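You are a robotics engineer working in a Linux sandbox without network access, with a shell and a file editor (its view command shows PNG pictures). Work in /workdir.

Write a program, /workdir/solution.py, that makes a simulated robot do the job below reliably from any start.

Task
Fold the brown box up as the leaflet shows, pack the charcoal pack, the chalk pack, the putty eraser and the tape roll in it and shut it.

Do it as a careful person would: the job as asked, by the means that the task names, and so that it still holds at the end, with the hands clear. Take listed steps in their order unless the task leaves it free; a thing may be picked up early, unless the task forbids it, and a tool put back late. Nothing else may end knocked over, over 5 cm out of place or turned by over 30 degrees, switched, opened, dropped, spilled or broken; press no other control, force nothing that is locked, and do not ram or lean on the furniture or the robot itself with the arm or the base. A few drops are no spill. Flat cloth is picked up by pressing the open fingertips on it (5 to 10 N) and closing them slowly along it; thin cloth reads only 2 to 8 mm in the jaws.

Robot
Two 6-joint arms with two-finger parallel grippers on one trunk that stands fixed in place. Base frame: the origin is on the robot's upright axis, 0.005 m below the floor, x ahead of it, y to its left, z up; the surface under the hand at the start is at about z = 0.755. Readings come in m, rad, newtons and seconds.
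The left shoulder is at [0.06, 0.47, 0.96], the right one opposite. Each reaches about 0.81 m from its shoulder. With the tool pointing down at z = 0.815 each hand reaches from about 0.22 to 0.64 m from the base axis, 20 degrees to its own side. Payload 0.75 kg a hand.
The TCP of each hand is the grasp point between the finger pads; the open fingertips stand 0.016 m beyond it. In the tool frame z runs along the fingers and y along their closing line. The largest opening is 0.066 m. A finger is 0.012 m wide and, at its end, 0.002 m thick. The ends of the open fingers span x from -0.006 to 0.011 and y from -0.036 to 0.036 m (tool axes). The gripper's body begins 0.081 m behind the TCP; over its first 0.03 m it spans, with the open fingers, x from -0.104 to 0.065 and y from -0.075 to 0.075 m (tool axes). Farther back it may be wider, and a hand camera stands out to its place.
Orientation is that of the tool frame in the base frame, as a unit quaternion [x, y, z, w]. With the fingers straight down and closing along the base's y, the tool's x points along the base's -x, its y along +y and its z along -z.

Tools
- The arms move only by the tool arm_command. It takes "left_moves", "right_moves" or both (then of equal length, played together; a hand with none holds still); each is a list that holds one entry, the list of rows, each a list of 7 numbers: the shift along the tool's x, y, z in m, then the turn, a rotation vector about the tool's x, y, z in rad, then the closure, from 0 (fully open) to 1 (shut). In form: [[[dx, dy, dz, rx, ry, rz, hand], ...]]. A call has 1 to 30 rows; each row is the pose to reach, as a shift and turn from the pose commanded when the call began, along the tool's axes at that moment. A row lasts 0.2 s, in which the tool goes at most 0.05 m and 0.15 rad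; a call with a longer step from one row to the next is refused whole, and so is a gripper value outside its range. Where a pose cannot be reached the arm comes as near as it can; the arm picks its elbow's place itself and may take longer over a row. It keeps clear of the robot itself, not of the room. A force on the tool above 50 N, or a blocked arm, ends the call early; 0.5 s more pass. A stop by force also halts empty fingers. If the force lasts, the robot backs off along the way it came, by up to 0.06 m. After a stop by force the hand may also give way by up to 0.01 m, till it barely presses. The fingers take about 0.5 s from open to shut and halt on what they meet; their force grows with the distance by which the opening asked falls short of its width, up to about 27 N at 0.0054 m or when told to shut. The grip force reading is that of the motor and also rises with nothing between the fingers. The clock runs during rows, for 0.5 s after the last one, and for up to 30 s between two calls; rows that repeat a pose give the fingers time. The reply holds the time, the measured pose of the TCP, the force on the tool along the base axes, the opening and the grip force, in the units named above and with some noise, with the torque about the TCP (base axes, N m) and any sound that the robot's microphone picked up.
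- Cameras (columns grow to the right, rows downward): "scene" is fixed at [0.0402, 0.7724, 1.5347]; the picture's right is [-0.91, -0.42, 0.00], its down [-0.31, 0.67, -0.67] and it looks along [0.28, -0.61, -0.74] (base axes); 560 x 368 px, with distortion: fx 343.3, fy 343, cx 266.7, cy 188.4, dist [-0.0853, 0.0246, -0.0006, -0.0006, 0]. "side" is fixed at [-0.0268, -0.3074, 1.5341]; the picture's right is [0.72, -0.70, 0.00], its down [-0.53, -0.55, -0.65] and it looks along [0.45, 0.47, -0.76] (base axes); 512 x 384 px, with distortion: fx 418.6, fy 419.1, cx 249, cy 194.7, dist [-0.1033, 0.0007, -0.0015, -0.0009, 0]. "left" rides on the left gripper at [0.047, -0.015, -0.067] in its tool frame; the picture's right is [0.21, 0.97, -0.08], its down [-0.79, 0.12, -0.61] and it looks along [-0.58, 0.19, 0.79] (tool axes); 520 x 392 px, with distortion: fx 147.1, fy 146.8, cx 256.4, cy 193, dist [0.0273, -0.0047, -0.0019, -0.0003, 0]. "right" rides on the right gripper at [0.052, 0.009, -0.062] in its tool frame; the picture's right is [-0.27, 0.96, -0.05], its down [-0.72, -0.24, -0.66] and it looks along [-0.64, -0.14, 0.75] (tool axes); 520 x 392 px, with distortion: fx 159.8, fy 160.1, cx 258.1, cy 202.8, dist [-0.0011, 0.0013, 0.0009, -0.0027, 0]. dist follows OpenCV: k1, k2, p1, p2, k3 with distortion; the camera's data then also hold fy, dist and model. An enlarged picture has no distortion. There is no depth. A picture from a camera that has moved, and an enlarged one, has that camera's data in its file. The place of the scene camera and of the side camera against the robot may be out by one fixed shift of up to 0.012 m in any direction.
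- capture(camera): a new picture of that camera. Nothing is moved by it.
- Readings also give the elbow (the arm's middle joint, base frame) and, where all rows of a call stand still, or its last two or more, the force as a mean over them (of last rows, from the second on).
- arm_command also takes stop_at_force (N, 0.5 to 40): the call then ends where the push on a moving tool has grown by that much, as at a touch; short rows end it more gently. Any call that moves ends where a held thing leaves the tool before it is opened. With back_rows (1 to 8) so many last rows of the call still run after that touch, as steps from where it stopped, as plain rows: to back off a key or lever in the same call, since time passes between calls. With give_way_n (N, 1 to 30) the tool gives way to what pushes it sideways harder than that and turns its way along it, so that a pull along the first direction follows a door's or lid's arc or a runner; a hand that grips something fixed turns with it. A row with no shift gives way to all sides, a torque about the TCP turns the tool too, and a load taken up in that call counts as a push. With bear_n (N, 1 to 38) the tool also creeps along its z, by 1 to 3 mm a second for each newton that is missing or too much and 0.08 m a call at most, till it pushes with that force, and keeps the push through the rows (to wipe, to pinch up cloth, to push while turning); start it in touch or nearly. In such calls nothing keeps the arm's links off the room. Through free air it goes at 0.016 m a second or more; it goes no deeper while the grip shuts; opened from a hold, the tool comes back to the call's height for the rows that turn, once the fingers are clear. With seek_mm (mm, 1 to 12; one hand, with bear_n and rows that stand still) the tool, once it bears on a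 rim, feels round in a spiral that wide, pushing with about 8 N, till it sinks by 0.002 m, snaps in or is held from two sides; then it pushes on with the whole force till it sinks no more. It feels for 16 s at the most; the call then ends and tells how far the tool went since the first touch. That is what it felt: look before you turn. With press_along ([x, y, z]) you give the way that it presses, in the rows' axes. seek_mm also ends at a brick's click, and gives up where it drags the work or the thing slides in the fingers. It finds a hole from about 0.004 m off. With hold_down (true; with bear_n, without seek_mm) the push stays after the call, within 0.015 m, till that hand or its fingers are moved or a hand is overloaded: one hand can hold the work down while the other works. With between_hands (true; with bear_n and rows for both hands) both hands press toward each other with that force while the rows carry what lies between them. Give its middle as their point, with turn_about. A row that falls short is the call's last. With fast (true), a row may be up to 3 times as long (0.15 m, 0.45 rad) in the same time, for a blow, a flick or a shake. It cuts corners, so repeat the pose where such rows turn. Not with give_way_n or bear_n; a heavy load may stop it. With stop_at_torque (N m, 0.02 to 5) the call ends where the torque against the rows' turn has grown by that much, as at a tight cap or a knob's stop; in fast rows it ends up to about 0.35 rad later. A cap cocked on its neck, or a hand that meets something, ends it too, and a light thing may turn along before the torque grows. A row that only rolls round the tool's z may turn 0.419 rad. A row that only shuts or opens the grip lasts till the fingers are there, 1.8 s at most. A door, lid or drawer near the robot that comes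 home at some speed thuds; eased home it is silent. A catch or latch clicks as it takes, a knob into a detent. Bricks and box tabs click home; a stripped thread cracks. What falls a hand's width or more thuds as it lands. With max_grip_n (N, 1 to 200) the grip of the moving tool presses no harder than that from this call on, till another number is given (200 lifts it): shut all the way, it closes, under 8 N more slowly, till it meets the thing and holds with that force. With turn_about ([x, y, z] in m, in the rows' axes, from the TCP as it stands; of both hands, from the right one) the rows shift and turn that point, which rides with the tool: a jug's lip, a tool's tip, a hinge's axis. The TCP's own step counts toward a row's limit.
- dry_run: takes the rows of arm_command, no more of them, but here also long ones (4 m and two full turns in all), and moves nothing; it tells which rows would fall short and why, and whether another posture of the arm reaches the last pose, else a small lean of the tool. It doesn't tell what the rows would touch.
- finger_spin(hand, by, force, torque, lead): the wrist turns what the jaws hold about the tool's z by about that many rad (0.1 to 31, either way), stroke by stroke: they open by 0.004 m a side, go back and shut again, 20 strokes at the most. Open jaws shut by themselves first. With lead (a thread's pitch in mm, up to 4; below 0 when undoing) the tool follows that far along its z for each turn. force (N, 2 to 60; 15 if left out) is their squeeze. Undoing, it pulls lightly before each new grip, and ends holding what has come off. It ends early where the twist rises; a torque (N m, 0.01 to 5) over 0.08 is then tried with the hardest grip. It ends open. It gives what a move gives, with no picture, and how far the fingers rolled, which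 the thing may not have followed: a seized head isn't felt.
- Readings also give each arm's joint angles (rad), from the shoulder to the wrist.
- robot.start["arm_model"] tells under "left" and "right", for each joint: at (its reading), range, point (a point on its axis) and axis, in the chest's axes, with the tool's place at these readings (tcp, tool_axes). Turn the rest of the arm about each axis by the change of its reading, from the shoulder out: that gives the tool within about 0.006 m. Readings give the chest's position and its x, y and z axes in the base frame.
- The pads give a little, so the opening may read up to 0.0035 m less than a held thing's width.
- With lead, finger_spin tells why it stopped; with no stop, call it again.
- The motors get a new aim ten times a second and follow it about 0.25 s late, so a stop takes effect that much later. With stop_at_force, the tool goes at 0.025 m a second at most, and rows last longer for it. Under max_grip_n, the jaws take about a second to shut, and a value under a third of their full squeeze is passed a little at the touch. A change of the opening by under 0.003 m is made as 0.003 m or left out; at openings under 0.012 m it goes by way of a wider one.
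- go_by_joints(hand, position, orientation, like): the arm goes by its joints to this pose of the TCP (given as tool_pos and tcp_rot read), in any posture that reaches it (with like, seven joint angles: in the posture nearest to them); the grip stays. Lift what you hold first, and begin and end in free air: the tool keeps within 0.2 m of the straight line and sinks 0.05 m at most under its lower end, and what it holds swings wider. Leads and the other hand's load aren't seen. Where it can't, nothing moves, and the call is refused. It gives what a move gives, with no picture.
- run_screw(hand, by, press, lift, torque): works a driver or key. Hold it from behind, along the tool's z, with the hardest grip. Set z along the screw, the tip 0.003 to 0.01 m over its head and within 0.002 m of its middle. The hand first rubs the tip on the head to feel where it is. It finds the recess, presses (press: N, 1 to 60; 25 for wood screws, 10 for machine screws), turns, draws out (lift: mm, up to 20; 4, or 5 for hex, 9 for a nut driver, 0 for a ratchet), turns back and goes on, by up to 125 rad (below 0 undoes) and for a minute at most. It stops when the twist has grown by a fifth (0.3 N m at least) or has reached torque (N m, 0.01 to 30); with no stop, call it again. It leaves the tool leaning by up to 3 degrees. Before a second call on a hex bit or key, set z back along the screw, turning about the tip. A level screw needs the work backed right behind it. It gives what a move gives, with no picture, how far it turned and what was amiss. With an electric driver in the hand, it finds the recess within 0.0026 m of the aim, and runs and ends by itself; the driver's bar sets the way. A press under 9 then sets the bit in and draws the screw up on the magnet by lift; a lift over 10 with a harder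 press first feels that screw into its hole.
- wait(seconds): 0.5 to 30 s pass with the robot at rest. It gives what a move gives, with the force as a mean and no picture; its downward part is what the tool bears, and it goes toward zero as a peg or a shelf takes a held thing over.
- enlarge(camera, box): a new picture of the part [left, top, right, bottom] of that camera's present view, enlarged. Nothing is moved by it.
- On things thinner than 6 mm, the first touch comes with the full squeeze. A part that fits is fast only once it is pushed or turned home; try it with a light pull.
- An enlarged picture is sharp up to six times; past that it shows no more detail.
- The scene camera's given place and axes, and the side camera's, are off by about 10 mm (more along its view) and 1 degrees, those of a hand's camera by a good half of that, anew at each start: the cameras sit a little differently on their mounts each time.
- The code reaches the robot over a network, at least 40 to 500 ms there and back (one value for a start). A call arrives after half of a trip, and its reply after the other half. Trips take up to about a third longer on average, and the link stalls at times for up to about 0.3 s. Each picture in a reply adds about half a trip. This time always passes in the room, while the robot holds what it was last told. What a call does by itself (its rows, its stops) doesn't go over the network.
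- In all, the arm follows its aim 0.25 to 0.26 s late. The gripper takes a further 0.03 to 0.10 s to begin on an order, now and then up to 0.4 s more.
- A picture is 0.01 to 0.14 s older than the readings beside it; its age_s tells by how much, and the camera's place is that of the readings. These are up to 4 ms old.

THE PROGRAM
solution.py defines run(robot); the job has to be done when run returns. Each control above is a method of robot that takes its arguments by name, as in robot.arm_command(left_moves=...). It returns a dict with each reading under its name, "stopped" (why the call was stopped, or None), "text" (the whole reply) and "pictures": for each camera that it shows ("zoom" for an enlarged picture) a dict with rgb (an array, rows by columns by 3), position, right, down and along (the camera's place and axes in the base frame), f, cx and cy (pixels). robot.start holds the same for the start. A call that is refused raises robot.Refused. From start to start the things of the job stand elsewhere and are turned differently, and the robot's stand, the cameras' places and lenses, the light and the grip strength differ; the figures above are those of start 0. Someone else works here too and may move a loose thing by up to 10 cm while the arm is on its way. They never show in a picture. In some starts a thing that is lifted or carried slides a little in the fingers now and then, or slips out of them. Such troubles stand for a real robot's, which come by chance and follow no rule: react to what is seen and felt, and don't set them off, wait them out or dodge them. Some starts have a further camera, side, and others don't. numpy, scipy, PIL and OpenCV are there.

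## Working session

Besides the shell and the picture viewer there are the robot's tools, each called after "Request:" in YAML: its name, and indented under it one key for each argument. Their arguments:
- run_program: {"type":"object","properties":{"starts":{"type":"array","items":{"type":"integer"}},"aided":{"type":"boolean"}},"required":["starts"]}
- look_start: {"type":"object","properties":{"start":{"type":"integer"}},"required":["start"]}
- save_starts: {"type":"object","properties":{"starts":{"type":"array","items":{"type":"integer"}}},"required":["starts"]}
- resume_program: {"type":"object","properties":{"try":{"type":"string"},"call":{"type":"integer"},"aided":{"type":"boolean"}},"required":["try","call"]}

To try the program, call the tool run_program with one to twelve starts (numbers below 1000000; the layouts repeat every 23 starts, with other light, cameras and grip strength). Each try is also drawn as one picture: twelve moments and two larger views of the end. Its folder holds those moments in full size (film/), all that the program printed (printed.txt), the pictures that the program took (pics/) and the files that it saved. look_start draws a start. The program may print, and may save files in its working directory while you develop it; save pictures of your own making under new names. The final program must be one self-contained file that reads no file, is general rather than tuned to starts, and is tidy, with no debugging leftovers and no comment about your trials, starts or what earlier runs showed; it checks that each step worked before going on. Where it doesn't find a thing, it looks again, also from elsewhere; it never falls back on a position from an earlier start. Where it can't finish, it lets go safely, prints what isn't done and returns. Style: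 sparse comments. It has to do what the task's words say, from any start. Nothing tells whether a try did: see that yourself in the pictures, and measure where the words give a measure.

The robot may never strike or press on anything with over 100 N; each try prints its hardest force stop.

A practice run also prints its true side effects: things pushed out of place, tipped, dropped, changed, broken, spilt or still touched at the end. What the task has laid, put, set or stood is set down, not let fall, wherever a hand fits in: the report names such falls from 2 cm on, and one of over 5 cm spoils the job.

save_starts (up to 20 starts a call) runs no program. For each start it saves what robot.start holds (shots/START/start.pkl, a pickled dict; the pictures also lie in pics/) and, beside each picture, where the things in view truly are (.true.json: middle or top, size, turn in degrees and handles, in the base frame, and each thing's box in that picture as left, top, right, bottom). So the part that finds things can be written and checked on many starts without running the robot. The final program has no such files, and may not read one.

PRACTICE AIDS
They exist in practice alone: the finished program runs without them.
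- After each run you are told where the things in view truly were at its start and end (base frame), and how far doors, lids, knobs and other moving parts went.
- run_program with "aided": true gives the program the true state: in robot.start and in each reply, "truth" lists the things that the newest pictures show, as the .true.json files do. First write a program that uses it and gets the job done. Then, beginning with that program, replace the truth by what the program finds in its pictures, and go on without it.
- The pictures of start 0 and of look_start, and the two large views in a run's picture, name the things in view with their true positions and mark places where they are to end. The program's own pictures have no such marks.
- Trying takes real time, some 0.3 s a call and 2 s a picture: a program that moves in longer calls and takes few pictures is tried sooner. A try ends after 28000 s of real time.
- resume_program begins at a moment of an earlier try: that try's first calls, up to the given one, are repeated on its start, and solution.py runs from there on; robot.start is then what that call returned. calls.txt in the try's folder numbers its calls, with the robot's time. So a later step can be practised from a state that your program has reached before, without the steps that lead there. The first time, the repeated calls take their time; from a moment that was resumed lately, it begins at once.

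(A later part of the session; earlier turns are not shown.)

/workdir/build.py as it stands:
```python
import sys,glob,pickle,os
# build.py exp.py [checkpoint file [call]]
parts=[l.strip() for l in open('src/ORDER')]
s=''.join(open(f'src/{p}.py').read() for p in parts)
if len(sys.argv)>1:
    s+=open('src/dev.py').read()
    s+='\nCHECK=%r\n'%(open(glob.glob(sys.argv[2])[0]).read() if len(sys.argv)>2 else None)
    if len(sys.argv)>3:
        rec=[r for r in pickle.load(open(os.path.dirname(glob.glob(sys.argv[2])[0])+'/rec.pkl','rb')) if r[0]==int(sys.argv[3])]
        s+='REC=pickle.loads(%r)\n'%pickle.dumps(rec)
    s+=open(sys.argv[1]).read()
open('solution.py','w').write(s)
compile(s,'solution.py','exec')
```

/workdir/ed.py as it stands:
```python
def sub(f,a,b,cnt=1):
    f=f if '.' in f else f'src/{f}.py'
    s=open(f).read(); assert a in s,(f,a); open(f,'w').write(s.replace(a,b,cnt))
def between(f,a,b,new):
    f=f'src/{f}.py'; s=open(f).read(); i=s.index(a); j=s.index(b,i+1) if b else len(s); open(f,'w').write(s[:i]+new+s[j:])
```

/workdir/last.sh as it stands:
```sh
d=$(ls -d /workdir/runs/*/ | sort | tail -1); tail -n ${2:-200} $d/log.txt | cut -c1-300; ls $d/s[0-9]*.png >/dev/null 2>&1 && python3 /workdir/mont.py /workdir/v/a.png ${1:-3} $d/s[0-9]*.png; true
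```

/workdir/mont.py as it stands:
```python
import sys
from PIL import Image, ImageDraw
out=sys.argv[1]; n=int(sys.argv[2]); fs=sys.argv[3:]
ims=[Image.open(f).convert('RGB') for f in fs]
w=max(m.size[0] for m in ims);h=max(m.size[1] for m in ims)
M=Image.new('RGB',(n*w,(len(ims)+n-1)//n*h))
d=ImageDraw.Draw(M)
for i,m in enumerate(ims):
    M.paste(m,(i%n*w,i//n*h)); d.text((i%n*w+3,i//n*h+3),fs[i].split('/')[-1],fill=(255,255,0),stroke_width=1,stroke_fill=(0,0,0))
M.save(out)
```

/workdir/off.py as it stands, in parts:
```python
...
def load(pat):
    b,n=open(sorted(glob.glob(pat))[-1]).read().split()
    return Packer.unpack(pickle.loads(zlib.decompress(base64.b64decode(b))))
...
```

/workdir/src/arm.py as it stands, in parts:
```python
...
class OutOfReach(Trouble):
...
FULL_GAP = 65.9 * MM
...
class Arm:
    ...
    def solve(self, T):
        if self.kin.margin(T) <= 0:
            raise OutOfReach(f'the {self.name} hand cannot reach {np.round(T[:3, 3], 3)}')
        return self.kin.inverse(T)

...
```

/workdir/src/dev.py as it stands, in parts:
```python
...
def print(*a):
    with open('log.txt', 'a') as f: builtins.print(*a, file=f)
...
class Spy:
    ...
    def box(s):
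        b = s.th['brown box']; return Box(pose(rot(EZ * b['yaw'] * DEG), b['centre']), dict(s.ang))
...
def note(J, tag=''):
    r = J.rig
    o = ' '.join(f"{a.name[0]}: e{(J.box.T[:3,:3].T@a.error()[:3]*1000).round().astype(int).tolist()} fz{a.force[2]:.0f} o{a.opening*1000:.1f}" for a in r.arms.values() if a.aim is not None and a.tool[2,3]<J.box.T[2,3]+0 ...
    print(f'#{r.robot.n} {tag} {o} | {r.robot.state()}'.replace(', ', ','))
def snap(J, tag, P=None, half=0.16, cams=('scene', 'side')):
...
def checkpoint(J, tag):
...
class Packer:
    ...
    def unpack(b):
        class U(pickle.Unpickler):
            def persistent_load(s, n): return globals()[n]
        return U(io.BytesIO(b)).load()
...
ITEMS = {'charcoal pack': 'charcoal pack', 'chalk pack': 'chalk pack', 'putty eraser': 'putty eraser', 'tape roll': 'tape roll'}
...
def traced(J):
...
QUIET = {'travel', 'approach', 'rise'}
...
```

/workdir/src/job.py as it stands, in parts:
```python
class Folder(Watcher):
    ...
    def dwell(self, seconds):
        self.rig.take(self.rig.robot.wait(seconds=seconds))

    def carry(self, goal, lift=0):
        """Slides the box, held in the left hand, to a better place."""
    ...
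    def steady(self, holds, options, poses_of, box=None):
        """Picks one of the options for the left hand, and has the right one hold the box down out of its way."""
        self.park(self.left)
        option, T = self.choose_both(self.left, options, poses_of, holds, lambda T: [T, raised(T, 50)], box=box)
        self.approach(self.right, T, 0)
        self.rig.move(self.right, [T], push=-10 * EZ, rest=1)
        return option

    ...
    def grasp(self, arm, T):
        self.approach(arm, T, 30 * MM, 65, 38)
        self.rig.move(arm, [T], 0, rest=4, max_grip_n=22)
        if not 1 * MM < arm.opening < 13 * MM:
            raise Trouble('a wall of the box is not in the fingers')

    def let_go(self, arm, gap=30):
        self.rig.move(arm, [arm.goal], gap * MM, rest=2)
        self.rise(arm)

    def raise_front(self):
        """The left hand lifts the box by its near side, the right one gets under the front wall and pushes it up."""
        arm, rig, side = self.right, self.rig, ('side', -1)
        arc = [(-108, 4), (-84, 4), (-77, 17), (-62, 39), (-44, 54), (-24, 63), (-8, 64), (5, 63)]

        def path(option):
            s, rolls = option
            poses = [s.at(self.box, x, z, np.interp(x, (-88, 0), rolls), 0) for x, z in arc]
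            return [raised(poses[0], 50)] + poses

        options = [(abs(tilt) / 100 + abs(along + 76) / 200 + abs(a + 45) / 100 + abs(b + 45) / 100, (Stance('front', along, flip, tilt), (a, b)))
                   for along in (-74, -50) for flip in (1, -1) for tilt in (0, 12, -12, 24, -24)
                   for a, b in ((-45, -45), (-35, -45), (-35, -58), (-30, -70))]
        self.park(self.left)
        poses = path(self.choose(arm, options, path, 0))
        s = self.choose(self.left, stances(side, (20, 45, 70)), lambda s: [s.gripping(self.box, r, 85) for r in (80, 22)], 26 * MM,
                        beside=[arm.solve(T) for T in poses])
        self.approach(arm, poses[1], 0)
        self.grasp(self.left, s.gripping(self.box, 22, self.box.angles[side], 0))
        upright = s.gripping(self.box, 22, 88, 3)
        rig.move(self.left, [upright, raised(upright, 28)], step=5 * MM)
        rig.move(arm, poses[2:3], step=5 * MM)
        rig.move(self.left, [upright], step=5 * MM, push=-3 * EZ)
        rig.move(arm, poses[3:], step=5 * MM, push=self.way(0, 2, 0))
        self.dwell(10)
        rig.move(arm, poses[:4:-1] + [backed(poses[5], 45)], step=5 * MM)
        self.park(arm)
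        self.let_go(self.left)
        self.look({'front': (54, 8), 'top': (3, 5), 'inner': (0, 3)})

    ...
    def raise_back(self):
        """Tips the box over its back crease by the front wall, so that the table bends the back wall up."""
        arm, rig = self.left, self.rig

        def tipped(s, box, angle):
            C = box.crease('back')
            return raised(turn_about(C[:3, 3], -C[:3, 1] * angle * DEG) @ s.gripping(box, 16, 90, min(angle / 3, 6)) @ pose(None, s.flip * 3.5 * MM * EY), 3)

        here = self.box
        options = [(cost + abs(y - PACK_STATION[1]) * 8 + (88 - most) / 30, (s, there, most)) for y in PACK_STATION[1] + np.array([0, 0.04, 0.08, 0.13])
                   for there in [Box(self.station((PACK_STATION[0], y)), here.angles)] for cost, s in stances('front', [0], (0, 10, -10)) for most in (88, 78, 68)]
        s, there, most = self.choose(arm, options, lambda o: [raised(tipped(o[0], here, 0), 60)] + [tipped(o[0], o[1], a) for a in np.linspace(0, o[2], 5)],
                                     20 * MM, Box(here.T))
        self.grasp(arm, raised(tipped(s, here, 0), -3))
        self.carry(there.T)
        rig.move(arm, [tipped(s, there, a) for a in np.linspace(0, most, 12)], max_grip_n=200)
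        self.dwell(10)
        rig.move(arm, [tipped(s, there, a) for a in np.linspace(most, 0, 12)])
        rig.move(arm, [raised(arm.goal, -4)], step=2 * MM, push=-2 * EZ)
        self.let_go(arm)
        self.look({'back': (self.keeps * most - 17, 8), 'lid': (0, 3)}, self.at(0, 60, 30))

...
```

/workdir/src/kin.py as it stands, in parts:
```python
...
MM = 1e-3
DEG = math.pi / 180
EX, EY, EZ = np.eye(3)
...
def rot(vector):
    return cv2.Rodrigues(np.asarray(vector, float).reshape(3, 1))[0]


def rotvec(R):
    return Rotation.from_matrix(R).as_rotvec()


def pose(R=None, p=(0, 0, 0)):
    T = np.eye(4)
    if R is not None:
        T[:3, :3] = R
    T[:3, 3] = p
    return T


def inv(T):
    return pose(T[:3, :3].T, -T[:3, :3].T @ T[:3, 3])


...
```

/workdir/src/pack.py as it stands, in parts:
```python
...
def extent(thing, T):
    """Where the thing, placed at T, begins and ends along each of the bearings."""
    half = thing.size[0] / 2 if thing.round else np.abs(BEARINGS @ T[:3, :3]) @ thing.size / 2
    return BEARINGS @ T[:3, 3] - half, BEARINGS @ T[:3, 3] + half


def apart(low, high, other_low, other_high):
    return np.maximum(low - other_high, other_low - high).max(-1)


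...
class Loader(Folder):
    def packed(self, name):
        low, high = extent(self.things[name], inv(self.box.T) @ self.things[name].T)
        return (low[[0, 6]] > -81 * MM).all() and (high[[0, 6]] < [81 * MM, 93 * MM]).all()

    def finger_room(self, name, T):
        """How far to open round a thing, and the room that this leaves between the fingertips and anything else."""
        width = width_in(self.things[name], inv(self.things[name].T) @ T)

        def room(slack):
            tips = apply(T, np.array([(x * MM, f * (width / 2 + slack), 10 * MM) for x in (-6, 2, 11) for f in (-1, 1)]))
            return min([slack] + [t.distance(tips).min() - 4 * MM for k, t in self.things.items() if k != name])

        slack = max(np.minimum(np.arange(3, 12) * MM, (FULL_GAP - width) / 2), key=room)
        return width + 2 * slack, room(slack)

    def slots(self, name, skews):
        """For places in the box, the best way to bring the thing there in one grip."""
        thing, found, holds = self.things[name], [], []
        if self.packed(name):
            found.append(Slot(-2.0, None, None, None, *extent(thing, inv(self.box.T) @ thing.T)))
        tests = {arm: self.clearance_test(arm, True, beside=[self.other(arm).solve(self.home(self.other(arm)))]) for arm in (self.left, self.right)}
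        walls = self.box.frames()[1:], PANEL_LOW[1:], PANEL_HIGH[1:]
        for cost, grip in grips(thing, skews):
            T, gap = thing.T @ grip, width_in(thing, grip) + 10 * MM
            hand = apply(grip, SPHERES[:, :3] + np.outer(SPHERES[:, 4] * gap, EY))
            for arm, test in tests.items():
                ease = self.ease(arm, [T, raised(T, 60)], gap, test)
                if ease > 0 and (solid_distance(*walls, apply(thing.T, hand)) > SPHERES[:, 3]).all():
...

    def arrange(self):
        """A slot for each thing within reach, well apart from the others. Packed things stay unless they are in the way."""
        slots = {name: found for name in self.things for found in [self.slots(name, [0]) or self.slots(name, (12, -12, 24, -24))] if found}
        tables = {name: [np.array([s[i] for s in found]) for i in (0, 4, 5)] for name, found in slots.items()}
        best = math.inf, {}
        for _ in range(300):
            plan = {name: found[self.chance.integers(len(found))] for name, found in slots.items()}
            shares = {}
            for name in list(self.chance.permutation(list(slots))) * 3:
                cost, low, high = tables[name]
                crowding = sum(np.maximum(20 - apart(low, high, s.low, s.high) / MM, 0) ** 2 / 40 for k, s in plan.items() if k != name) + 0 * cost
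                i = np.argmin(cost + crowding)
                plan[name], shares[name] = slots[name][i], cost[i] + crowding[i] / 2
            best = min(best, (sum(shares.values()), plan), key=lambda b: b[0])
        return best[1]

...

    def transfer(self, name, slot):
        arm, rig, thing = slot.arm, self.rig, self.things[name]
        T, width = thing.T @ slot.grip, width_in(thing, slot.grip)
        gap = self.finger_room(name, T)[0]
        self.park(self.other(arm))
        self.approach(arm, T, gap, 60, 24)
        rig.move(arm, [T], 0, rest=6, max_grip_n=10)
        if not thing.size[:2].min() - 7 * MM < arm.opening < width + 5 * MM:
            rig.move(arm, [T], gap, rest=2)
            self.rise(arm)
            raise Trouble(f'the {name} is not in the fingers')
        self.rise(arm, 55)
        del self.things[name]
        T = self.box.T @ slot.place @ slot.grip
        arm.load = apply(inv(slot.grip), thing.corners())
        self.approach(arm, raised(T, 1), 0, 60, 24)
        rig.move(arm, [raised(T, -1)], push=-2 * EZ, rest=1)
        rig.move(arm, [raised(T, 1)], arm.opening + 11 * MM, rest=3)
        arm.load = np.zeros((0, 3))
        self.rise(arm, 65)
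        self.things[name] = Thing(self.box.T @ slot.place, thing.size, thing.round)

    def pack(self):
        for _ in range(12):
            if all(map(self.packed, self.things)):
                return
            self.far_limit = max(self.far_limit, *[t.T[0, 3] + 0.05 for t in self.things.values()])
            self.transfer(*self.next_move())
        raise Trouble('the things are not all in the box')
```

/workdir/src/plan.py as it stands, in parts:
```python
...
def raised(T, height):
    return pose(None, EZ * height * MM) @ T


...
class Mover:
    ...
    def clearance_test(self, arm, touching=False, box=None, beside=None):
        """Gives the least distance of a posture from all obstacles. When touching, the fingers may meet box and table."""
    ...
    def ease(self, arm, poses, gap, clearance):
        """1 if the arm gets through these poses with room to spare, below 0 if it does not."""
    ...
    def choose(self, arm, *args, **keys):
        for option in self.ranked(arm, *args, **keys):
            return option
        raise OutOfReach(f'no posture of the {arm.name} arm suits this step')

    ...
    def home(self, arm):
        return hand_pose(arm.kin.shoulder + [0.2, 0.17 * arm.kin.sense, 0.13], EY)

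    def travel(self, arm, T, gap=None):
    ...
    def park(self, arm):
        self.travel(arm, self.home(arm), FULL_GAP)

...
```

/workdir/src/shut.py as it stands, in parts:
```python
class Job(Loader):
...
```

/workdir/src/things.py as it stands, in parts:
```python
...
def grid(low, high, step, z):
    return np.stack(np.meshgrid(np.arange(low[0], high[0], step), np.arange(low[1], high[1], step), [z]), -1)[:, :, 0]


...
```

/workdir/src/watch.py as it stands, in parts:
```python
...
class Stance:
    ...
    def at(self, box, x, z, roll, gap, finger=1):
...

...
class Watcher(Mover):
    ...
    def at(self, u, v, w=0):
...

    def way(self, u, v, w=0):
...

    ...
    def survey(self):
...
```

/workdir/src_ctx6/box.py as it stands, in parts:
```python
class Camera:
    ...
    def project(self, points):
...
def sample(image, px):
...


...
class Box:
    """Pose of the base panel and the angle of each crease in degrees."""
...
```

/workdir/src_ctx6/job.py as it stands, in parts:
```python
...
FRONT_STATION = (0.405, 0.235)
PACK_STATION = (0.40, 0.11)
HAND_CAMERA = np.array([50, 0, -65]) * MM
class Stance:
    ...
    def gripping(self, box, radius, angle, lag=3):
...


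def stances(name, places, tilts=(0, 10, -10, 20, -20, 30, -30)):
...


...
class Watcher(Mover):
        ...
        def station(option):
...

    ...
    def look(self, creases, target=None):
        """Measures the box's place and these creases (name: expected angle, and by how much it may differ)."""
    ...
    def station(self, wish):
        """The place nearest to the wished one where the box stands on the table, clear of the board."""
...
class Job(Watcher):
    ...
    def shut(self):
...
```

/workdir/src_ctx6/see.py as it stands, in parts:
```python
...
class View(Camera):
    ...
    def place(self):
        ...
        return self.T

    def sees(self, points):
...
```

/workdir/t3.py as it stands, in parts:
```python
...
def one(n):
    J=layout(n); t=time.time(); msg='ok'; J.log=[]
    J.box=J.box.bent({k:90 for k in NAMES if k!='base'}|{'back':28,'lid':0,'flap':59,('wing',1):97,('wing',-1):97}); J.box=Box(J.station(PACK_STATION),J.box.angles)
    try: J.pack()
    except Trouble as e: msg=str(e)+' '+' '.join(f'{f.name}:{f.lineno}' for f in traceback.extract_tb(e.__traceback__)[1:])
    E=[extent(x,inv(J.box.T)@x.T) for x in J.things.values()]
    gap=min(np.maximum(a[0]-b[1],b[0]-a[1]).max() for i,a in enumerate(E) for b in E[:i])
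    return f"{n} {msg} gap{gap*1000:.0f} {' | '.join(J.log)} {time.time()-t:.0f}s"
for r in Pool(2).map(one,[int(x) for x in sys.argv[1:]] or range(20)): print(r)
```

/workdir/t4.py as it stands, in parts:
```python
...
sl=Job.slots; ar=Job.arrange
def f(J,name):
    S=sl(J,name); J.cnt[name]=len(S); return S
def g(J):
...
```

```bash
cd /workdir && cat > /tmp/p.py <<'E'
from ed import *
sub('watch','PACK_STATION = (0.40, 0.11)','LID_STATION = (0.40, 0.11)\nPACK_STATION = (0.39, 0.01)')
s=open('src/job.py').read().replace('PACK_STATION','LID_STATION'); open('src/job.py','w').write(s)
sub('job','''    def raise_front(self''','''    def bring_to(self, wish):
        """Takes the box by a raised side and slides it to where the next step is within reach."""
        here, there = self.box, Box(self.station(wish), self.box.angles)
        move = inv(here.T) @ there.T
        if np.linalg.norm(move[:3, 3]) + 0.1 * abs(move[0, 1]) < 25 * MM:
            return
        options = [(cost + side / 5, s) for side in (-1, 1) for cost, s in stances(('side', side), (30, 0, 60, -30, -60))]
        self.park(self.right)
        s = self.choose(self.left, options, lambda s: [s.gripping(box, r, 89, 0) for box in (here, there) for r in (85, 22)], 30 * MM, Box(here.T))
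        self.grasp(self.left, s.gripping(here, 22, here.angles[s.name], 0))
        self.carry(there.T)
        self.let_go(self.left)
        self.look({})

    def raise_front(self''')
sub('pack','''    def pack(self):
''','''    def pack(self):
        self.bring_to(PACK_STATION)
''')
sub('t3.py','station(PACK_STATION)','station(LID_STATION)')
sub('t3.py','try: J.pack()','try: J.pack(); B=J.box; J.shut(); J.box=B')
sub('t3.py','{n} {msg}','{n} {J.box.T[1,3]:.2f} {msg}')
E
PYTHONPATH=. python3 /tmp/p.py; OMP_NUM_THREADS=1 python3 t3.py | sed -E 's/ \([-0-9,]*\)//g; s/ f(11|10|9|8|7)//g; s/ r0//g' | cut -c1-190
```

```text
0 0.09 the hands are in each other's way shut:1661 steady:1232 choose_both:899 gap19 chal r p-8 | putt r p-16 r-7 | char l p-24 | tape r p-40 47s
1 0.12 the hands are in each other's way shut:1661 steady:1232 choose_both:899 gap13 putt r p-16 | tape l p16 f6 | chal r p-40 r5 | char r p40 r11 43s
2 0.01 the hands are in each other's way shut:1661 steady:1232 choose_both:899 gap23 putt r p8 | chal r p-8 | tape r p8 | char r p-16 59s
3 0.07 no hand can bring the remaining things into the box pack:1627 next_move:1597 gap28 chal r p-24 | putt r p0 | char r p24 53s
4 0.03 the hands are in each other's way shut:1661 steady:1232 choose_both:899 gap20 tape r p0 f6 | char r p8 | chal r p-24 | putt r p0 r7 61s
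5 0.10 the hands are in each other's way shut:1661 steady:1232 choose_both:899 gap12 putt r p8 | tape l p-16 | chal r p24 | char r p32 r12 38s
6 0.01 the hands are in each other's way shut:1661 steady:1232 choose_both:899 gap20 chal r p0 | putt r p0 | tape r p8 | char r p-16 r-7 55s
7 0.17 ok gap10 tape l p-16 | putt l p-24 | char r p40 r5 | chal l p-40 r11 41s
8 0.01 the hands are in each other's way shut:1661 steady:1232 choose_both:899 gap14 chal r p0 | char r p0 | tape r p24 | char l p-8 | putt r p8 72s
9 0.02 the hands are in each other's way shut:1661 steady:1232 choose_both:899 gap20 tape r p0 | putt r p0 | chal r p0 r-7 | char r p-24 r-6 60s
10 0.03 the hands are in each other's way shut:1661 steady:1232 choose_both:899 gap16 tape r p0 r-7 | chal r p-24 | putt r p-32 | char r p32 r12 47s
11 0.03 the hands are in each other's way shut:1661 steady:1232 choose_both:899 gap17 char r p-8 | chal r p-8 | putt r p8 | tape r p-24 64s
12 0.14 the hands are in each other's way shut:1661 steady:1232 choose_both:899 gap10 tape l p16 | putt l p24 | chal r p-32 r-6 | char r p32 r-6 42s
13 0.11 ok gap15 tape l p16 | putt r p-16 r-7 | char r p24 r6 f5 | chal l p-48 r5 38s
14 0.17 ok gap16 putt l p-16 | tape l p16 f5 | chal l p24 | char l p32 49s
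15 0.10 the hands are in each other's way shut:1661 steady:1232 choose_both:899 gap15 putt r p-8 | chal r p-24 | tape l p16 | char r p-32 56s
16 0.01 the hands are in each other's way shut:1661 steady:1232 choose_both:899 gap16 putt r p0 | chal r p0 | tape r p0 f6 | char r p24 r-6 58s
17 0.17 ok gap15 tape l p-16 f5 | putt l p24 | char l p40 r-5 | chal l p24 r-13 37s
18 0.01 the hands are in each other's way shut:1661 steady:1232 choose_both:899 gap24 chal r p0 | putt r p0 | tape r p8 | char r p16 r7 58s
19 0.08 the hands are in each other's way shut:1661 steady:1232 choose_both:899 gap14 chal r p-16 | tape l p16 f5 | putt r p-16 r-7 | char r p24 r-6 51s
```

```bash
cd /workdir && sed -i 's/def f(J,name):/def f(J,name,k):/; s/S=sl(J,name)/S=sl(J,name,k)/; s/station(PACK_STATION)/station(LID_STATION)/' t4.py && python3 t4.py 3 | sed 's/np.float64//g'
```

```text
3 [0.4  0.11] [[111.0, 36.0, 17.0], [85.0, 40.0, 18.0], [41.0, 32.0, 17.0], [48.0, 48.0, 18.0]]
  [('char', 361, 'r', (0.2), [30.0, 22.0]), ('chal', 1000, 'r', (-0.2), [-40.0, 42.0]), ('putt', 2815, 'r', (-0.0), [50.0, -48.0]), ('tape', 691, 'r', (-0.2), [-40.0, -48.0])] 14
  [('char', 361, 'r', (0.1), [40.0, -8.0]), ('putt', 2807, 'r', (-0.5), [-40.0, -58.0]), ('tape', 690, 'r', (-0.5), [-40.0, 2.0]), ('chal', 1324, 'l', (1.0), [-30.0, 62.0])] 16
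  [('char', 361, 'r', (0.1), [40.0, -8.0]), ('tape', 689, 'r', (-0.5), [-40.0, 2.0]), ('chal', 1324, 'l', (1.0), [-30.0, 62.0]), ('putt', 2930, None, -2.0, None)] 16
  [('tape', 689, 'r', (-0.5), [-40.0, 2.0]), ('chal', 1324, 'l', (-0.5), [30.0, -28.0]), ('putt', 2930, None, -2.0, None), ('char', 839, 'l', (-0.5), [20.0, 62.0])] 18
no hand can bring the remaining things into the box
```

```bash
cd /workdir && cat > /tmp/p.py <<'E'
from ed import *
between('pack','    def arrange(self','    def transfer','''    def arrange(self, repack):
        """A slot for each thing within reach, well apart from the others. To repack is to move things that are in the way."""
        slots = {}
        for name in self.things:
            stay = [Slot(-3.0, None, None, None, *self.extent_in_box(name))] if self.packed(name) else []
            moves = [] if stay and not repack else self.slots(name, [0]) or self.slots(name, (12, -12, 24, -24))
            slots |= {name: stay + moves} if stay + moves else {}
        tables = {name: [np.array([s[i] for s in found]) for i in (0, 4, 5)] for name, found in slots.items()}
        best = math.inf, {}
        for _ in range(500):
            plan, shares = {}, {}
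            for noise, name in product((2, 0, 0), self.chance.permutation(list(slots))):
                cost, low, high = tables[name]
                crowding = sum(np.maximum(20 - apart(low, high, s.low, s.high) / MM, 0) ** 2 / 40 for k, s in plan.items() if k != name) + 0 * cost
                i = np.argmin(cost + crowding + self.chance.uniform(0, noise, len(cost)))
                plan[name], shares[name] = slots[name][i], cost[i] + crowding[i] / 2
            best = min(best, (sum(shares.values()), plan), key=lambda b: b[0])
        return sorted([(str(name), slot) for name, slot in best[1].items() if slot.arm], key=lambda move: move[1].cost)

    def viable(self, name, slot):
        poses = [T @ slot.grip for T in (self.things[name].T, self.box.T @ slot.place)]
        return (all(self.ease(slot.arm, [T, raised(T, 60)], 0, self.lone_clearance(slot.arm)) > 0 for T in poses)
                and self.finger_room(name, poses[0])[1] > 0
                and all(apart(slot.low, slot.high, *self.extent_in_box(k)) > 5 * MM for k in self.things if k != name))

    def next_move(self):
        for attempt in range(3):
            self.moves = self.arrange(attempt == 2) if attempt else self.moves
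            for i, move in enumerate(self.moves):
                if self.viable(*move):
                    return self.moves.pop(i)
        raise OutOfReach('no hand can bring the remaining things into the box')

''')
between('pack','    def packed(self','    def finger_room','''    moves = ()

    def extent_in_box(self, name):
        return extent(self.things[name], inv(self.box.T) @ self.things[name].T)

    def packed(self, name):
        low, high = self.extent_in_box(name)
        return (low[[0, 6]] > -81 * MM).all() and (high[[0, 6]] < [81 * MM, 93 * MM]).all()

    def lone_clearance(self, arm):
        other = self.other(arm)
        return self.clearance_test(arm, True, beside=[other.solve(self.home(other))])

''')
between('pack','''        if self.packed(name):
            found.append''','        walls =','''        tests = {arm: self.lone_clearance(arm) for arm in (self.left, self.right)}
''')
sub('job','''out of its way."""
        self.park(self.left)''','''out of its way."""
        self.park(self.left)
        self.park(self.right)''')
sub('plan','''        self.travel(arm, self.home(arm), FULL_GAP)''','''        if not np.allclose(arm.goal, self.home(arm), atol=1e-3):
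            self.travel(arm, self.home(arm), FULL_GAP)''')
E
PYTHONPATH=. python3 /tmp/p.py; OMP_NUM_THREADS=1 python3 t3.py | sed -E 's/ \([-0-9,]*\)//g; s/ f(11|10|9|8|7)//g; s/ r0//g' | cut -c1-190
```

```text
0 0.09 ok gap18 putt r p-16 | chal r p-24 | char l p-24 | tape r p-40 13s
1 0.12 ok gap13 putt r p-16 | tape l p16 f6 | chal r p-40 r5 | char r p32 r17 11s
2 0.01 ok gap23 putt r p8 | tape r p8 | chal r p-8 | char r p-16 16s
3 0.07 ok gap15 chal r p-16 | putt r p0 r7 | char r p24 | tape l p-24 16s
4 0.03 ok gap20 tape r p0 f6 | char r p8 | putt r p0 r-7 | chal r p-16 r-7 15s
5 0.10 ok gap12 putt r p8 | tape l p-16 | chal r p24 | char r p32 r12 10s
6 0.01 ok gap20 putt r p0 | chal r p0 | tape r p8 | char r p-16 r-7 15s
7 0.17 ok gap9 tape l p-16 | putt l p-24 r-6 | chal l p-40 r11 | char r p32 r17 11s
8 0.01 ok gap16 chal r p0 | putt r p0 | tape r p16 | char r p-24 r6 15s
9 0.02 ok gap20 putt r p0 | tape r p8 | chal r p8 | char r p-24 r-6 16s
10 0.03 ok gap15 chal r p16 | putt r p-16 r-7 | tape r p-40 r-5 | char r p-32 r-12 12s
11 0.03 ok gap17 char r p-8 | chal r p-8 | putt r p8 | tape r p-24 17s
12 0.14 ok gap10 tape l p16 | putt l p-24 | chal r p-32 r-6 | char r p32 r-6 10s
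13 0.11 ok gap12 putt r p-8 | tape l p16 | chal r p24 r6 | char r p-32 r-12 10s
14 0.17 ok gap16 putt l p-16 | tape l p16 f5 | chal l p24 | char l p32 12s
15 0.10 ok gap15 putt r p-8 | chal r p24 | tape l p16 | char r p-32 13s
16 0.01 ok gap16 putt r p0 | tape r p0 f6 | chal r p-8 | char r p24 r-6 15s
17 0.17 no hand can bring the remaining things into the box pack:1646 next_move:1616 gap13 tape l p24 f6 | putt l p-24 | chal l p24 r-13 18s
18 0.01 ok gap21 putt r p0 | tape r p0 | chal r p-8 | char r p16 r7 15s
19 0.08 ok gap14 chal r p-16 | tape l p16 f5 | putt r p-16 r-7 | char r p24 r-6 11s
```

```bash
cd /workdir && cat > src/e3.py <<'E'
def experiment(J,rig,L,R,spy):
    for k,t in J.things.items(): t.round=k=='tape roll'
    J.board.round=False
    tr=Job.transfer
    def g(J,name,slot):
        R_=slot.grip[:3,:3]; print(name,slot.arm.name,np.degrees(np.arcsin(R_[2,:2])).round(),(slot.place[:2,3]*1000).round(),(J.things[name].size*1000).round())
        tr(J,name,slot); snap(J,'p',J.at(0,-50,20),0.2,('side',))
        t=spy.th[name]; D=inv(J.things[name].T)@J.frame@pose(rot(EZ*t['yaw']*DEG),t['centre']); print('  off',(D[:3,3]*1000).round(),round(rotvec(D[:3,:3])[2]/DEG),t['tilt'])
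    Job.transfer=g
    QUIET.update({'shut','steer','carry','let_go','grasp','steady'}); traced(J)
    J.pack(); checkpoint(J,'packed')
    J.shut(); note(J); J.dwell(30); snap(J,'end',J.at(0,0,50),0.16,('side',)); print(spy.ang)
E
python3 build.py src/e3.py 'runs/053_start0/ck_flap.txt'
```

```text
(no output)
```

Request:
resume_program:
  try: "053_start0"
  call: 595
  aided: true

```text
start 0: the program ran to its end; ended at 1915 s after 138 calls; force stops 0; side effects: none; picture: runs/056_start0/film.png
truly, at the start (base frame, m): brown box middle [0.468, 0.219, 0.756], turned 13.0 degrees; charcoal pack middle [0.326, -0.111, 0.771], turned 107.0 degrees; brown box inside top [0.468, 0.221, 0.758], turned 13.0 degrees; chalk pack middle [0.409, -0.101, 0.771], turned 160.0 degrees; putty eraser middle [0.484, -0.08, 0.771], turned 111.0 degrees; tape roll middle [0.576, -0.013, 0.771], turned -128.0 degrees; narrow green board middle [0.447, -0.073, 0.758], turned 108.0 degrees; red drape middle [0.419, -0.323, 0.773], its own corners [[0.386, -0.309, 0.755], [0.342, -0.379, 0.772], [0.495, -0.379, 0.755], [0.438, -0.234, 0.755]], 28% lying open; brown box left side middle [0.357, 0.193, 0.756], turned to 0.0 degrees (shut 90.0, open 0.0); brown box left front ear middle [0.386, 0.074, 0.756], turned to -0.0 degrees (shut 90.0, open 0.0); brown box left back ear middle [0.33, 0.308, 0.756], turned to 0.0 degrees (shut 90.0, open 0.0); brown box inner wall middle [0.508, 0.053, 0.756], turned to 0.0 degrees (shut 90.0, open 0.0); brown box front wall middle [0.496, 0.103, 0.756], turned to -0.0 degrees (shut 90.0, open 0.0); brown box wall top middle [0.502, 0.078, 0.756], turned to -0.0 degrees (shut 90.0, open 0.0); brown box back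 wall middle [0.44, 0.335, 0.756], turned to -0.0 degrees (shut 90.0, open 0.0); brown box left lid wing middle [0.311, 0.425, 0.756], turned to 0.0 degrees (shut 90.0, open 0.0)
truly, at the end (base frame, m): brown box middle [0.38, 0.098, 0.756], turned 14.0 degrees; charcoal pack middle [0.341, 0.153, 0.766], turned 14.0 degrees; brown box inside top [0.38, 0.1, 0.758], turned 14.0 degrees; chalk pack middle [0.349, 0.054, 0.766], turned 105.0 degrees; putty eraser middle [0.425, 0.047, 0.766], turned -166.0 degrees; tape roll middle [0.413, 0.108, 0.767], turned -101.0 degrees; brown box left back ear middle [0.293, 0.172, 0.779], turned to 89.4 degrees (shut 90.0, open 0.0); brown box back wall middle [0.356, 0.193, 0.779], turned to 87.2 degrees (shut 90.0, open 0.0); red drape middle [0.419, -0.323, 0.773], its own corners [[0.386, -0.309, 0.755], [0.342, -0.379, 0.772], [0.495, -0.379, 0.755], [0.438, -0.234, 0.755]], 28% lying open; brown box right back ear middle [0.421, 0.206, 0.779], turned to 89.3 degrees (shut 90.0, open 0.0); brown box lid middle [0.379, 0.105, 0.802], turned to 92.4 degrees (shut 90.0, open 0.0); brown box left lid wing middle [0.297, 0.081, 0.784], turned to 96.4 degrees (shut 90.0, open 0.0); brown box left side middle [0.292, 0.075, 0.779], turned to 89.6 degrees (shut 90.0, open 0.0); brown box right lid wing middle [0.461, 0.123, 0.784], turned to 97.4 degrees (shut 90.0, open 0.0); brown box right side middle [0.469, 0.121, 0.779], turned to 89.4 degrees (shut 90.0, open 0.0); brown box left front ear middle [0.343, -0.008, 0.779], turned to 89.6 degrees (shut 90.0, open 0.0)
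truly, parts that move: brown box left side turns from 90 (shut) to 0 (open) degrees: 0 at the start, 0 to 89.7 on the way, 89.6 at the end; brown box left front ear turns from 90 (shut) to 0 (open) degrees: -0 at the start, -0 to 90 on the way, 89.6 at the end; brown box left back ear turns from 90 (shut) to 0 (open) degrees: 0 at the start, 0 to 89.9 on the way, 89.4 at the end; brown box inner wall turns from 90 (shut) to 0 (open) degrees: 0 at the start, 0 to 92.6 on the way, 92.6 at the end; brown box front wall turns from 90 (shut) to 0 (open) degrees: -0 at the start, -0 to 90.5 on the way, 89.4 at the end; brown box wall top turns from 90 (shut) to 0 (open) degrees: -0 at the start, -0 to 86.5 on the way, 86.5 at the end; brown box back wall turns from 90 (shut) to 0 (open) degrees: -0 at the start, -0 to 90.5 on the way, 87.2 at the end; brown box left lid wing turns from 90 (shut) to 0 (open) degrees: 0 at the start, 0 to 97 on the way, 96.4 at the end
```

```bash
cd /workdir && ./last.sh 3 | sed -E 's/ F\[[-0-9,]*\]//' | cut -c1-130
```

```text
#611 LOOK [386,96] 15 d[1,-2] a0.80 
chalk pack right [-8.  0.] [-40. -28.] [88. 41. 17.]
#619 transfer:6 r e[1,2,1] g8 [-24.8,-198.1,9.2] o40.9 box [378,96,756] 15 t0 front=89 top=86 inner=92 flap=59 s-=90 fe-=90 w-=97 
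#625 transfer:16 r e[2,2,1] g8 [-41.6,-28.8,3.2] o40.9 box [378,96,756] 15 t0 back=28 be-=87 be+=87
#626 transfer:17 r e[0,1,-2] g0 [-40.5,-28.0,8.0] o51.9 box [378,96,756] 15 t0 
  off [-3.  3. -0.] 0 0
charcoal pack left [-24.   0.] [-20.  62.] [108.  35.  17.]
#636 transfer:6 l e[-1,0,3] g8 [-104.4,-186.1,9.7] o34.3 box [378,96,756] 15 t0 
#641 transfer:16 l e[1,-1,-1] g8 [-23.5,62.8,7.4] o34.3 box [378,96,756] 15 t0 lid=-2
#642 transfer:17 l e[2,-1,-1] g0 [-24.0,63.0,9.1] o45.4 box [378,96,756] 15 t0 
  off [-6.  3. -0.] -1 0
putty eraser right [-16.  -7.] [ 30. -58.] [41. 32. 17.]
#652 transfer:6 r e[-1,2,3] g8 [58.2,-197.8,11.5] o41.6 box [378,96,756] 15 t0 
#660 transfer:16 r e[-1,2,2] g8 [31.7,-58.1,6.4] o41.6 box [378,96,756] 15 t0 
#661 transfer:17 r e[-2,2,-5] g0 [33.1,-58.3,15.3] o52.6 box [378,96,756] 15 t0 
  off [ 1. -0. -0.] 0 0
tape roll right [-32.   0.] [30.  2.] [50. 50. 18.]
#670 transfer:6 r e[-1,2,4] g8 [165.2,-155.3,9.3] o49.8 box [378,96,756] 15 t0 
#678 transfer:16 r e[-2,1,0] g8 [33.5,3.8,7.3] o49.7 box [378,96,756] 15 t0 
#679 transfer:17 r e[-2,1,2] g0 [33.6,3.2,7.7] o60.8 box [378,96,756] 15 t0 
  off [-3.  1.  0.] 4 0
CHECKPOINT packed call 681
#728 press_lid:7 l e[-2,0,0] g16 [2.3,-62.1,46.7] o0.0 box [380,98,756] 15 t0 lid=92 flap=87 w+=97
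#731   | box [380,98,756] 14 t0 back=87 be-=89 be+=89
{'top': 86.5, ('side', -1): 89.6, 'inner': 92.6, 'front': 89.4, ('back ear', -1): 89.4, ('side', 1): 89.4, ('back ear', 1): 89.3, 
CHECKPOINT end call 733
```

View /workdir/v/a.png

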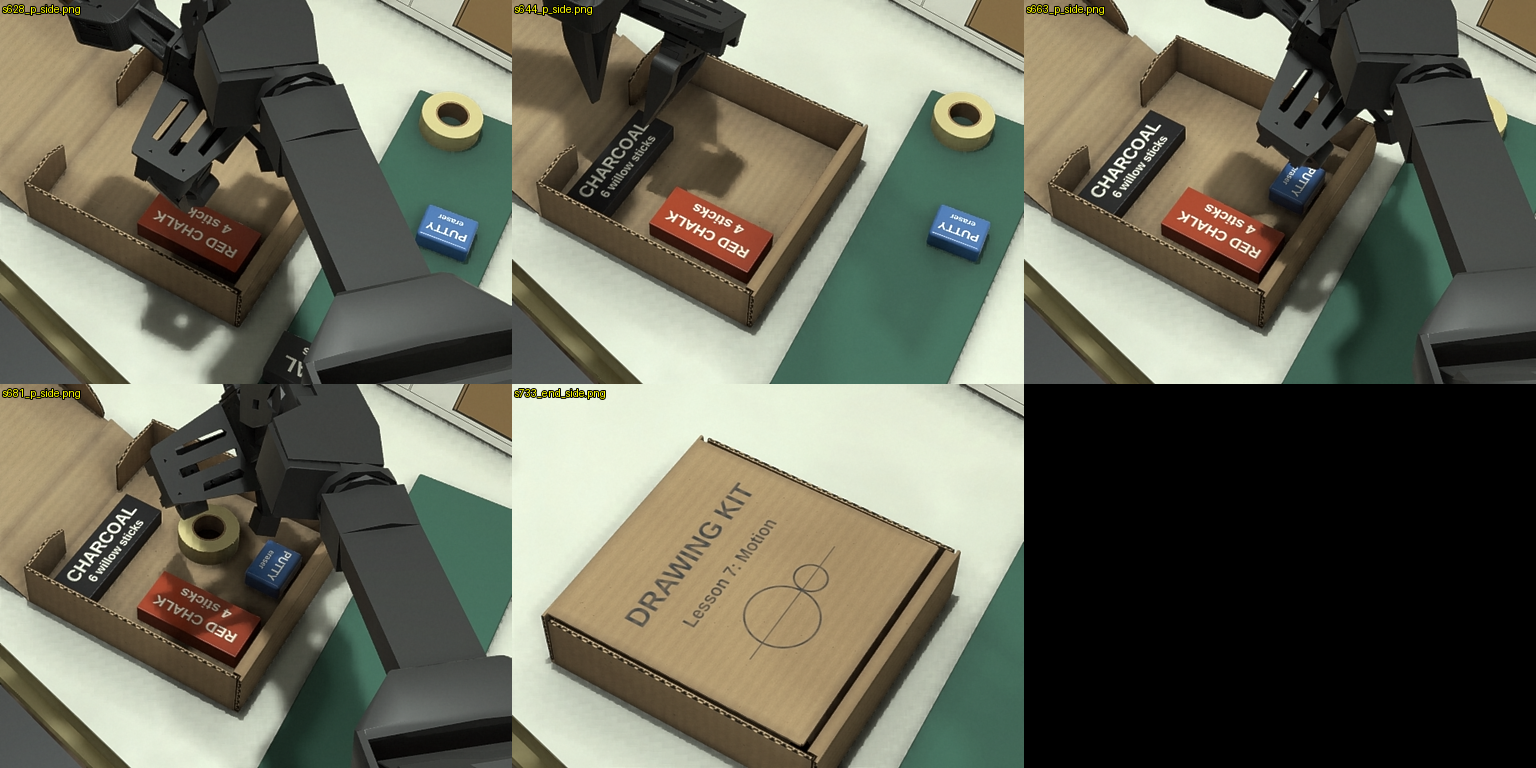

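```bash
cd /workdir
rm -rf src_ctx6; cp -r src src_ctx6
```

```text
(no output)
```

```bash
cd /workdir && cat > a10.py <<'E'
exec(open('off.py').read())
np.set_printoptions(precision=2)
for f in ('runs/045_start2/survey.pkl','runs/032_start14/survey.pkl'):
    d=Packer.unpack(open(f,'rb').read()); c=d['box'].T[:3,3]; out={}
    for v in d['views']:
        v.log=np.log(cv2.GaussianBlur(v.rgb.astype(np.float32),(0,0),0.8)+25)
        P=grid((0.3,c[1]-0.45),(0.62,c[1]+0.3),5*MM,c[2]); log,seen=sample(v.log,v.project(P)),v.sees(P)
        lo,hi=np.percentile(log[seen].min(1),(80,97)); w=np.median(log[seen&(log.min(2)>=lo)&(log.min(2)<=hi)],0)
        out.setdefault(v.arm.name if v.arm else 'fix',[]).append(int(np.exp(w[1])-25))
    print(out)
tiles=[]
for n in range(20):
    row=[]
    for cam in ('scene','right'):
        th={t['name']:t for t in json.load(open(f'shots/{n}/pics/000_{cam}.true.json'))['things']}
        im=Image.open(f'shots/{n}/pics/000_{cam}.png').convert('RGB')
        B=np.array([th[k]['box'] for k in list(ITEMS)+['narrow green board'] if k in th and 'box' in th[k]])
        l,t,r,b=B[:,0].min(),B[:,1].min(),B[:,2].max(),B[:,3].max(); cx,cy=(l+r)/2,(t+b)/2; h=max(r-l,b-t)*0.75
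        row.append(np.array(im.crop((int(cx-h),int(cy-h*.8),int(cx+h),int(cy+h*.8))).resize((190,152),Image.BICUBIC)))
    tiles.append(np.hstack(row))
Image.fromarray(np.vstack([np.hstack(tiles[i:i+4]) for i in range(0,20,4)])).save('v/a.png')
E
python3 a10.py
```

```text
{'left': [183, 196, 168, 159, 205, 206, 191, 195, 203], 'fix': [189, 198, 189, 200], 'right': [183, 202, 213, 207, 187, 209]}
{'left': [218, 227, 224, 221, 220, 212, 163, 246, 201], 'fix': [237, 197, 237, 199], 'right': [232, 235, 234, 234, 247, 254]}Traceback (most recent call last):
  File "/workdir/a10.py", line 18, in <module>
    l,t,r,b=B[:,0].min(),B[:,1].min(),B[:,2].max(),B[:,3].max(); cx,cy=(l+r)/2,(t+b)/2; h=max(r-l,b-t)*0.75
            ~^^^^^
IndexError: too many indices for array: array is 1-dimensional, but 2 were indexed
```

View /workdir/v/a.png

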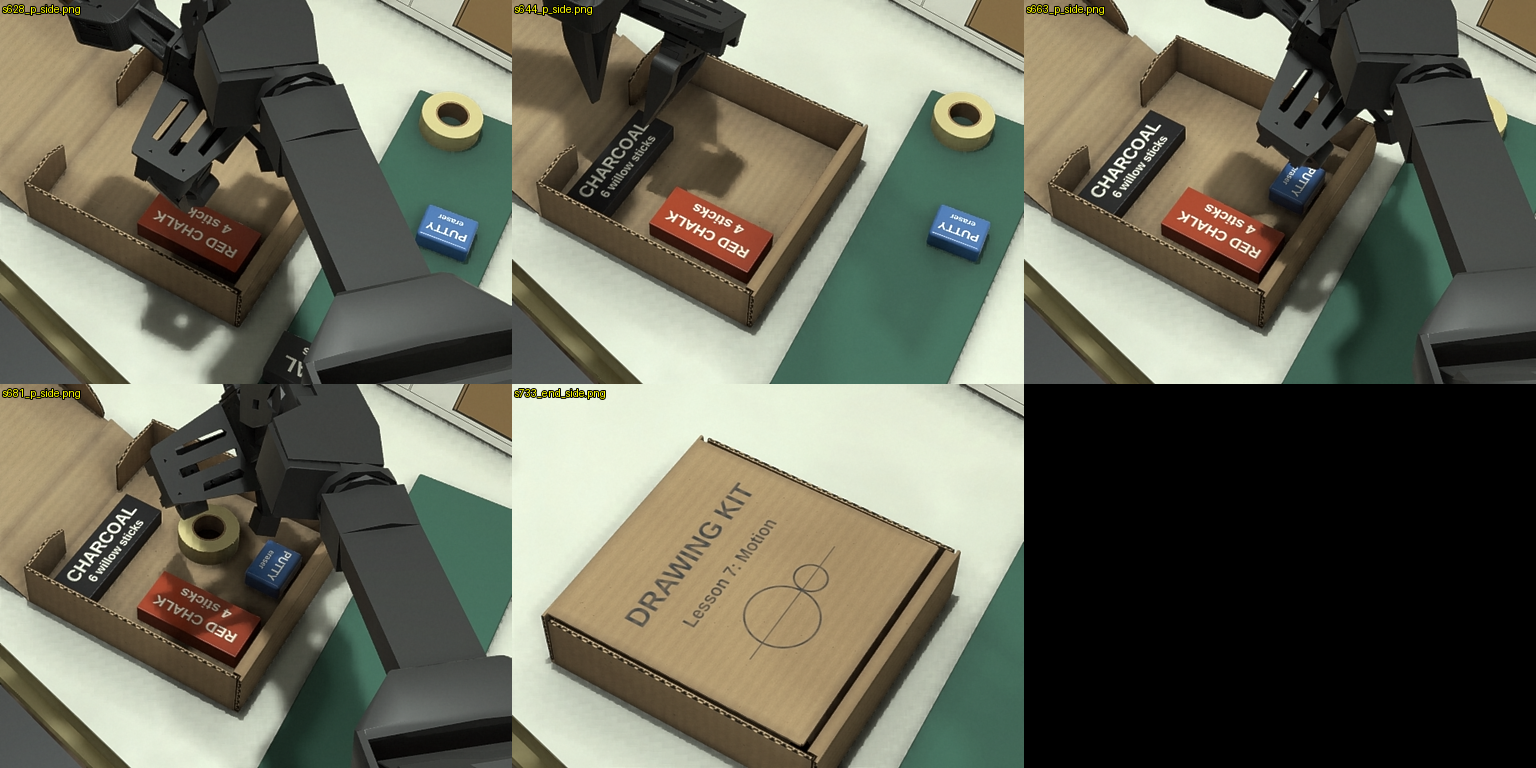

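```bash
cd /workdir && cat > a10.py <<'E'
exec(open('off.py').read())
tiles=[]
for n in range(20):
    s=pickle.load(open(f'shots/{n}/start.pkl','rb')); th={}
    for f in glob.glob(f'shots/{n}/pics/*.true.json'):
        for t in json.load(open(f))['things']: th[t['name']]=t
    c=np.array(th['narrow green board']['centre']); P=grid(c-[.2,.09,0],c+[.1995,.0895,0],1.33*MM,c[2]+.02)
    def cnt(cam): return sum(t['name'] in ITEMS and 'box' in t for t in json.load(open(f'shots/{n}/pics/000_{cam}.true.json'))['things'])
    cam=max([k for k in ('side','right','scene') if k in s['pictures']],key=cnt); v=Camera(s['pictures'][cam])
    tiles.append(sample(v.rgb,v.project(P))[::-1][:134,:300])
Image.fromarray(np.vstack([np.hstack(tiles[i:i+4]) for i in range(0,20,4)])).save('v/a.png')
E
python3 a10.py && echo done
```

```text
Traceback (most recent call last):
  File "/workdir/a10.py", line 7, in <module>
    c=np.array(th['narrow green board']['centre']); P=grid(c-[.2,.09,0],c+[.1995,.0895,0],1.33*MM,c[2]+.02)
               ~~^^^^^^^^^^^^^^^^^^^^^^
KeyError: 'narrow green board'
```

```bash
cd /workdir && python3 - <<'E'
import json,glob
for n in range(20):
    th={}
    for f in glob.glob(f'shots/{n}/pics/*.true.json'):
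        for t in json.load(open(f))['things']: th[t['name']]=t
    if 'narrow green board' not in th: print(n,[k for k in th if not k.startswith('brown')])
E
sed -i "s/c=np.array(th\['narrow green board'\]\['centre'\]);/c=np.mean([th[k]['centre'] for k in ITEMS],0)-[0,0,.012];/" a10.py; python3 a10.py && echo done
```

```text
2 ['charcoal pack', 'chalk pack', 'putty eraser', 'tape roll', 'red drape']
6 ['charcoal pack', 'chalk pack', 'putty eraser', 'tape roll']
8 ['charcoal pack', 'chalk pack', 'putty eraser', 'tape roll', 'red drape']
10 ['charcoal pack', 'chalk pack', 'putty eraser', 'tape roll']
13 ['charcoal pack', 'chalk pack', 'putty eraser', 'tape roll', 'half bush']
15 ['charcoal pack', 'chalk pack', 'putty eraser', 'tape roll']
16 ['charcoal pack', 'chalk pack', 'putty eraser', 'tape roll', 'half bush', 'bearing bed']
17 ['charcoal pack', 'chalk pack', 'putty eraser', 'tape roll']
done
```

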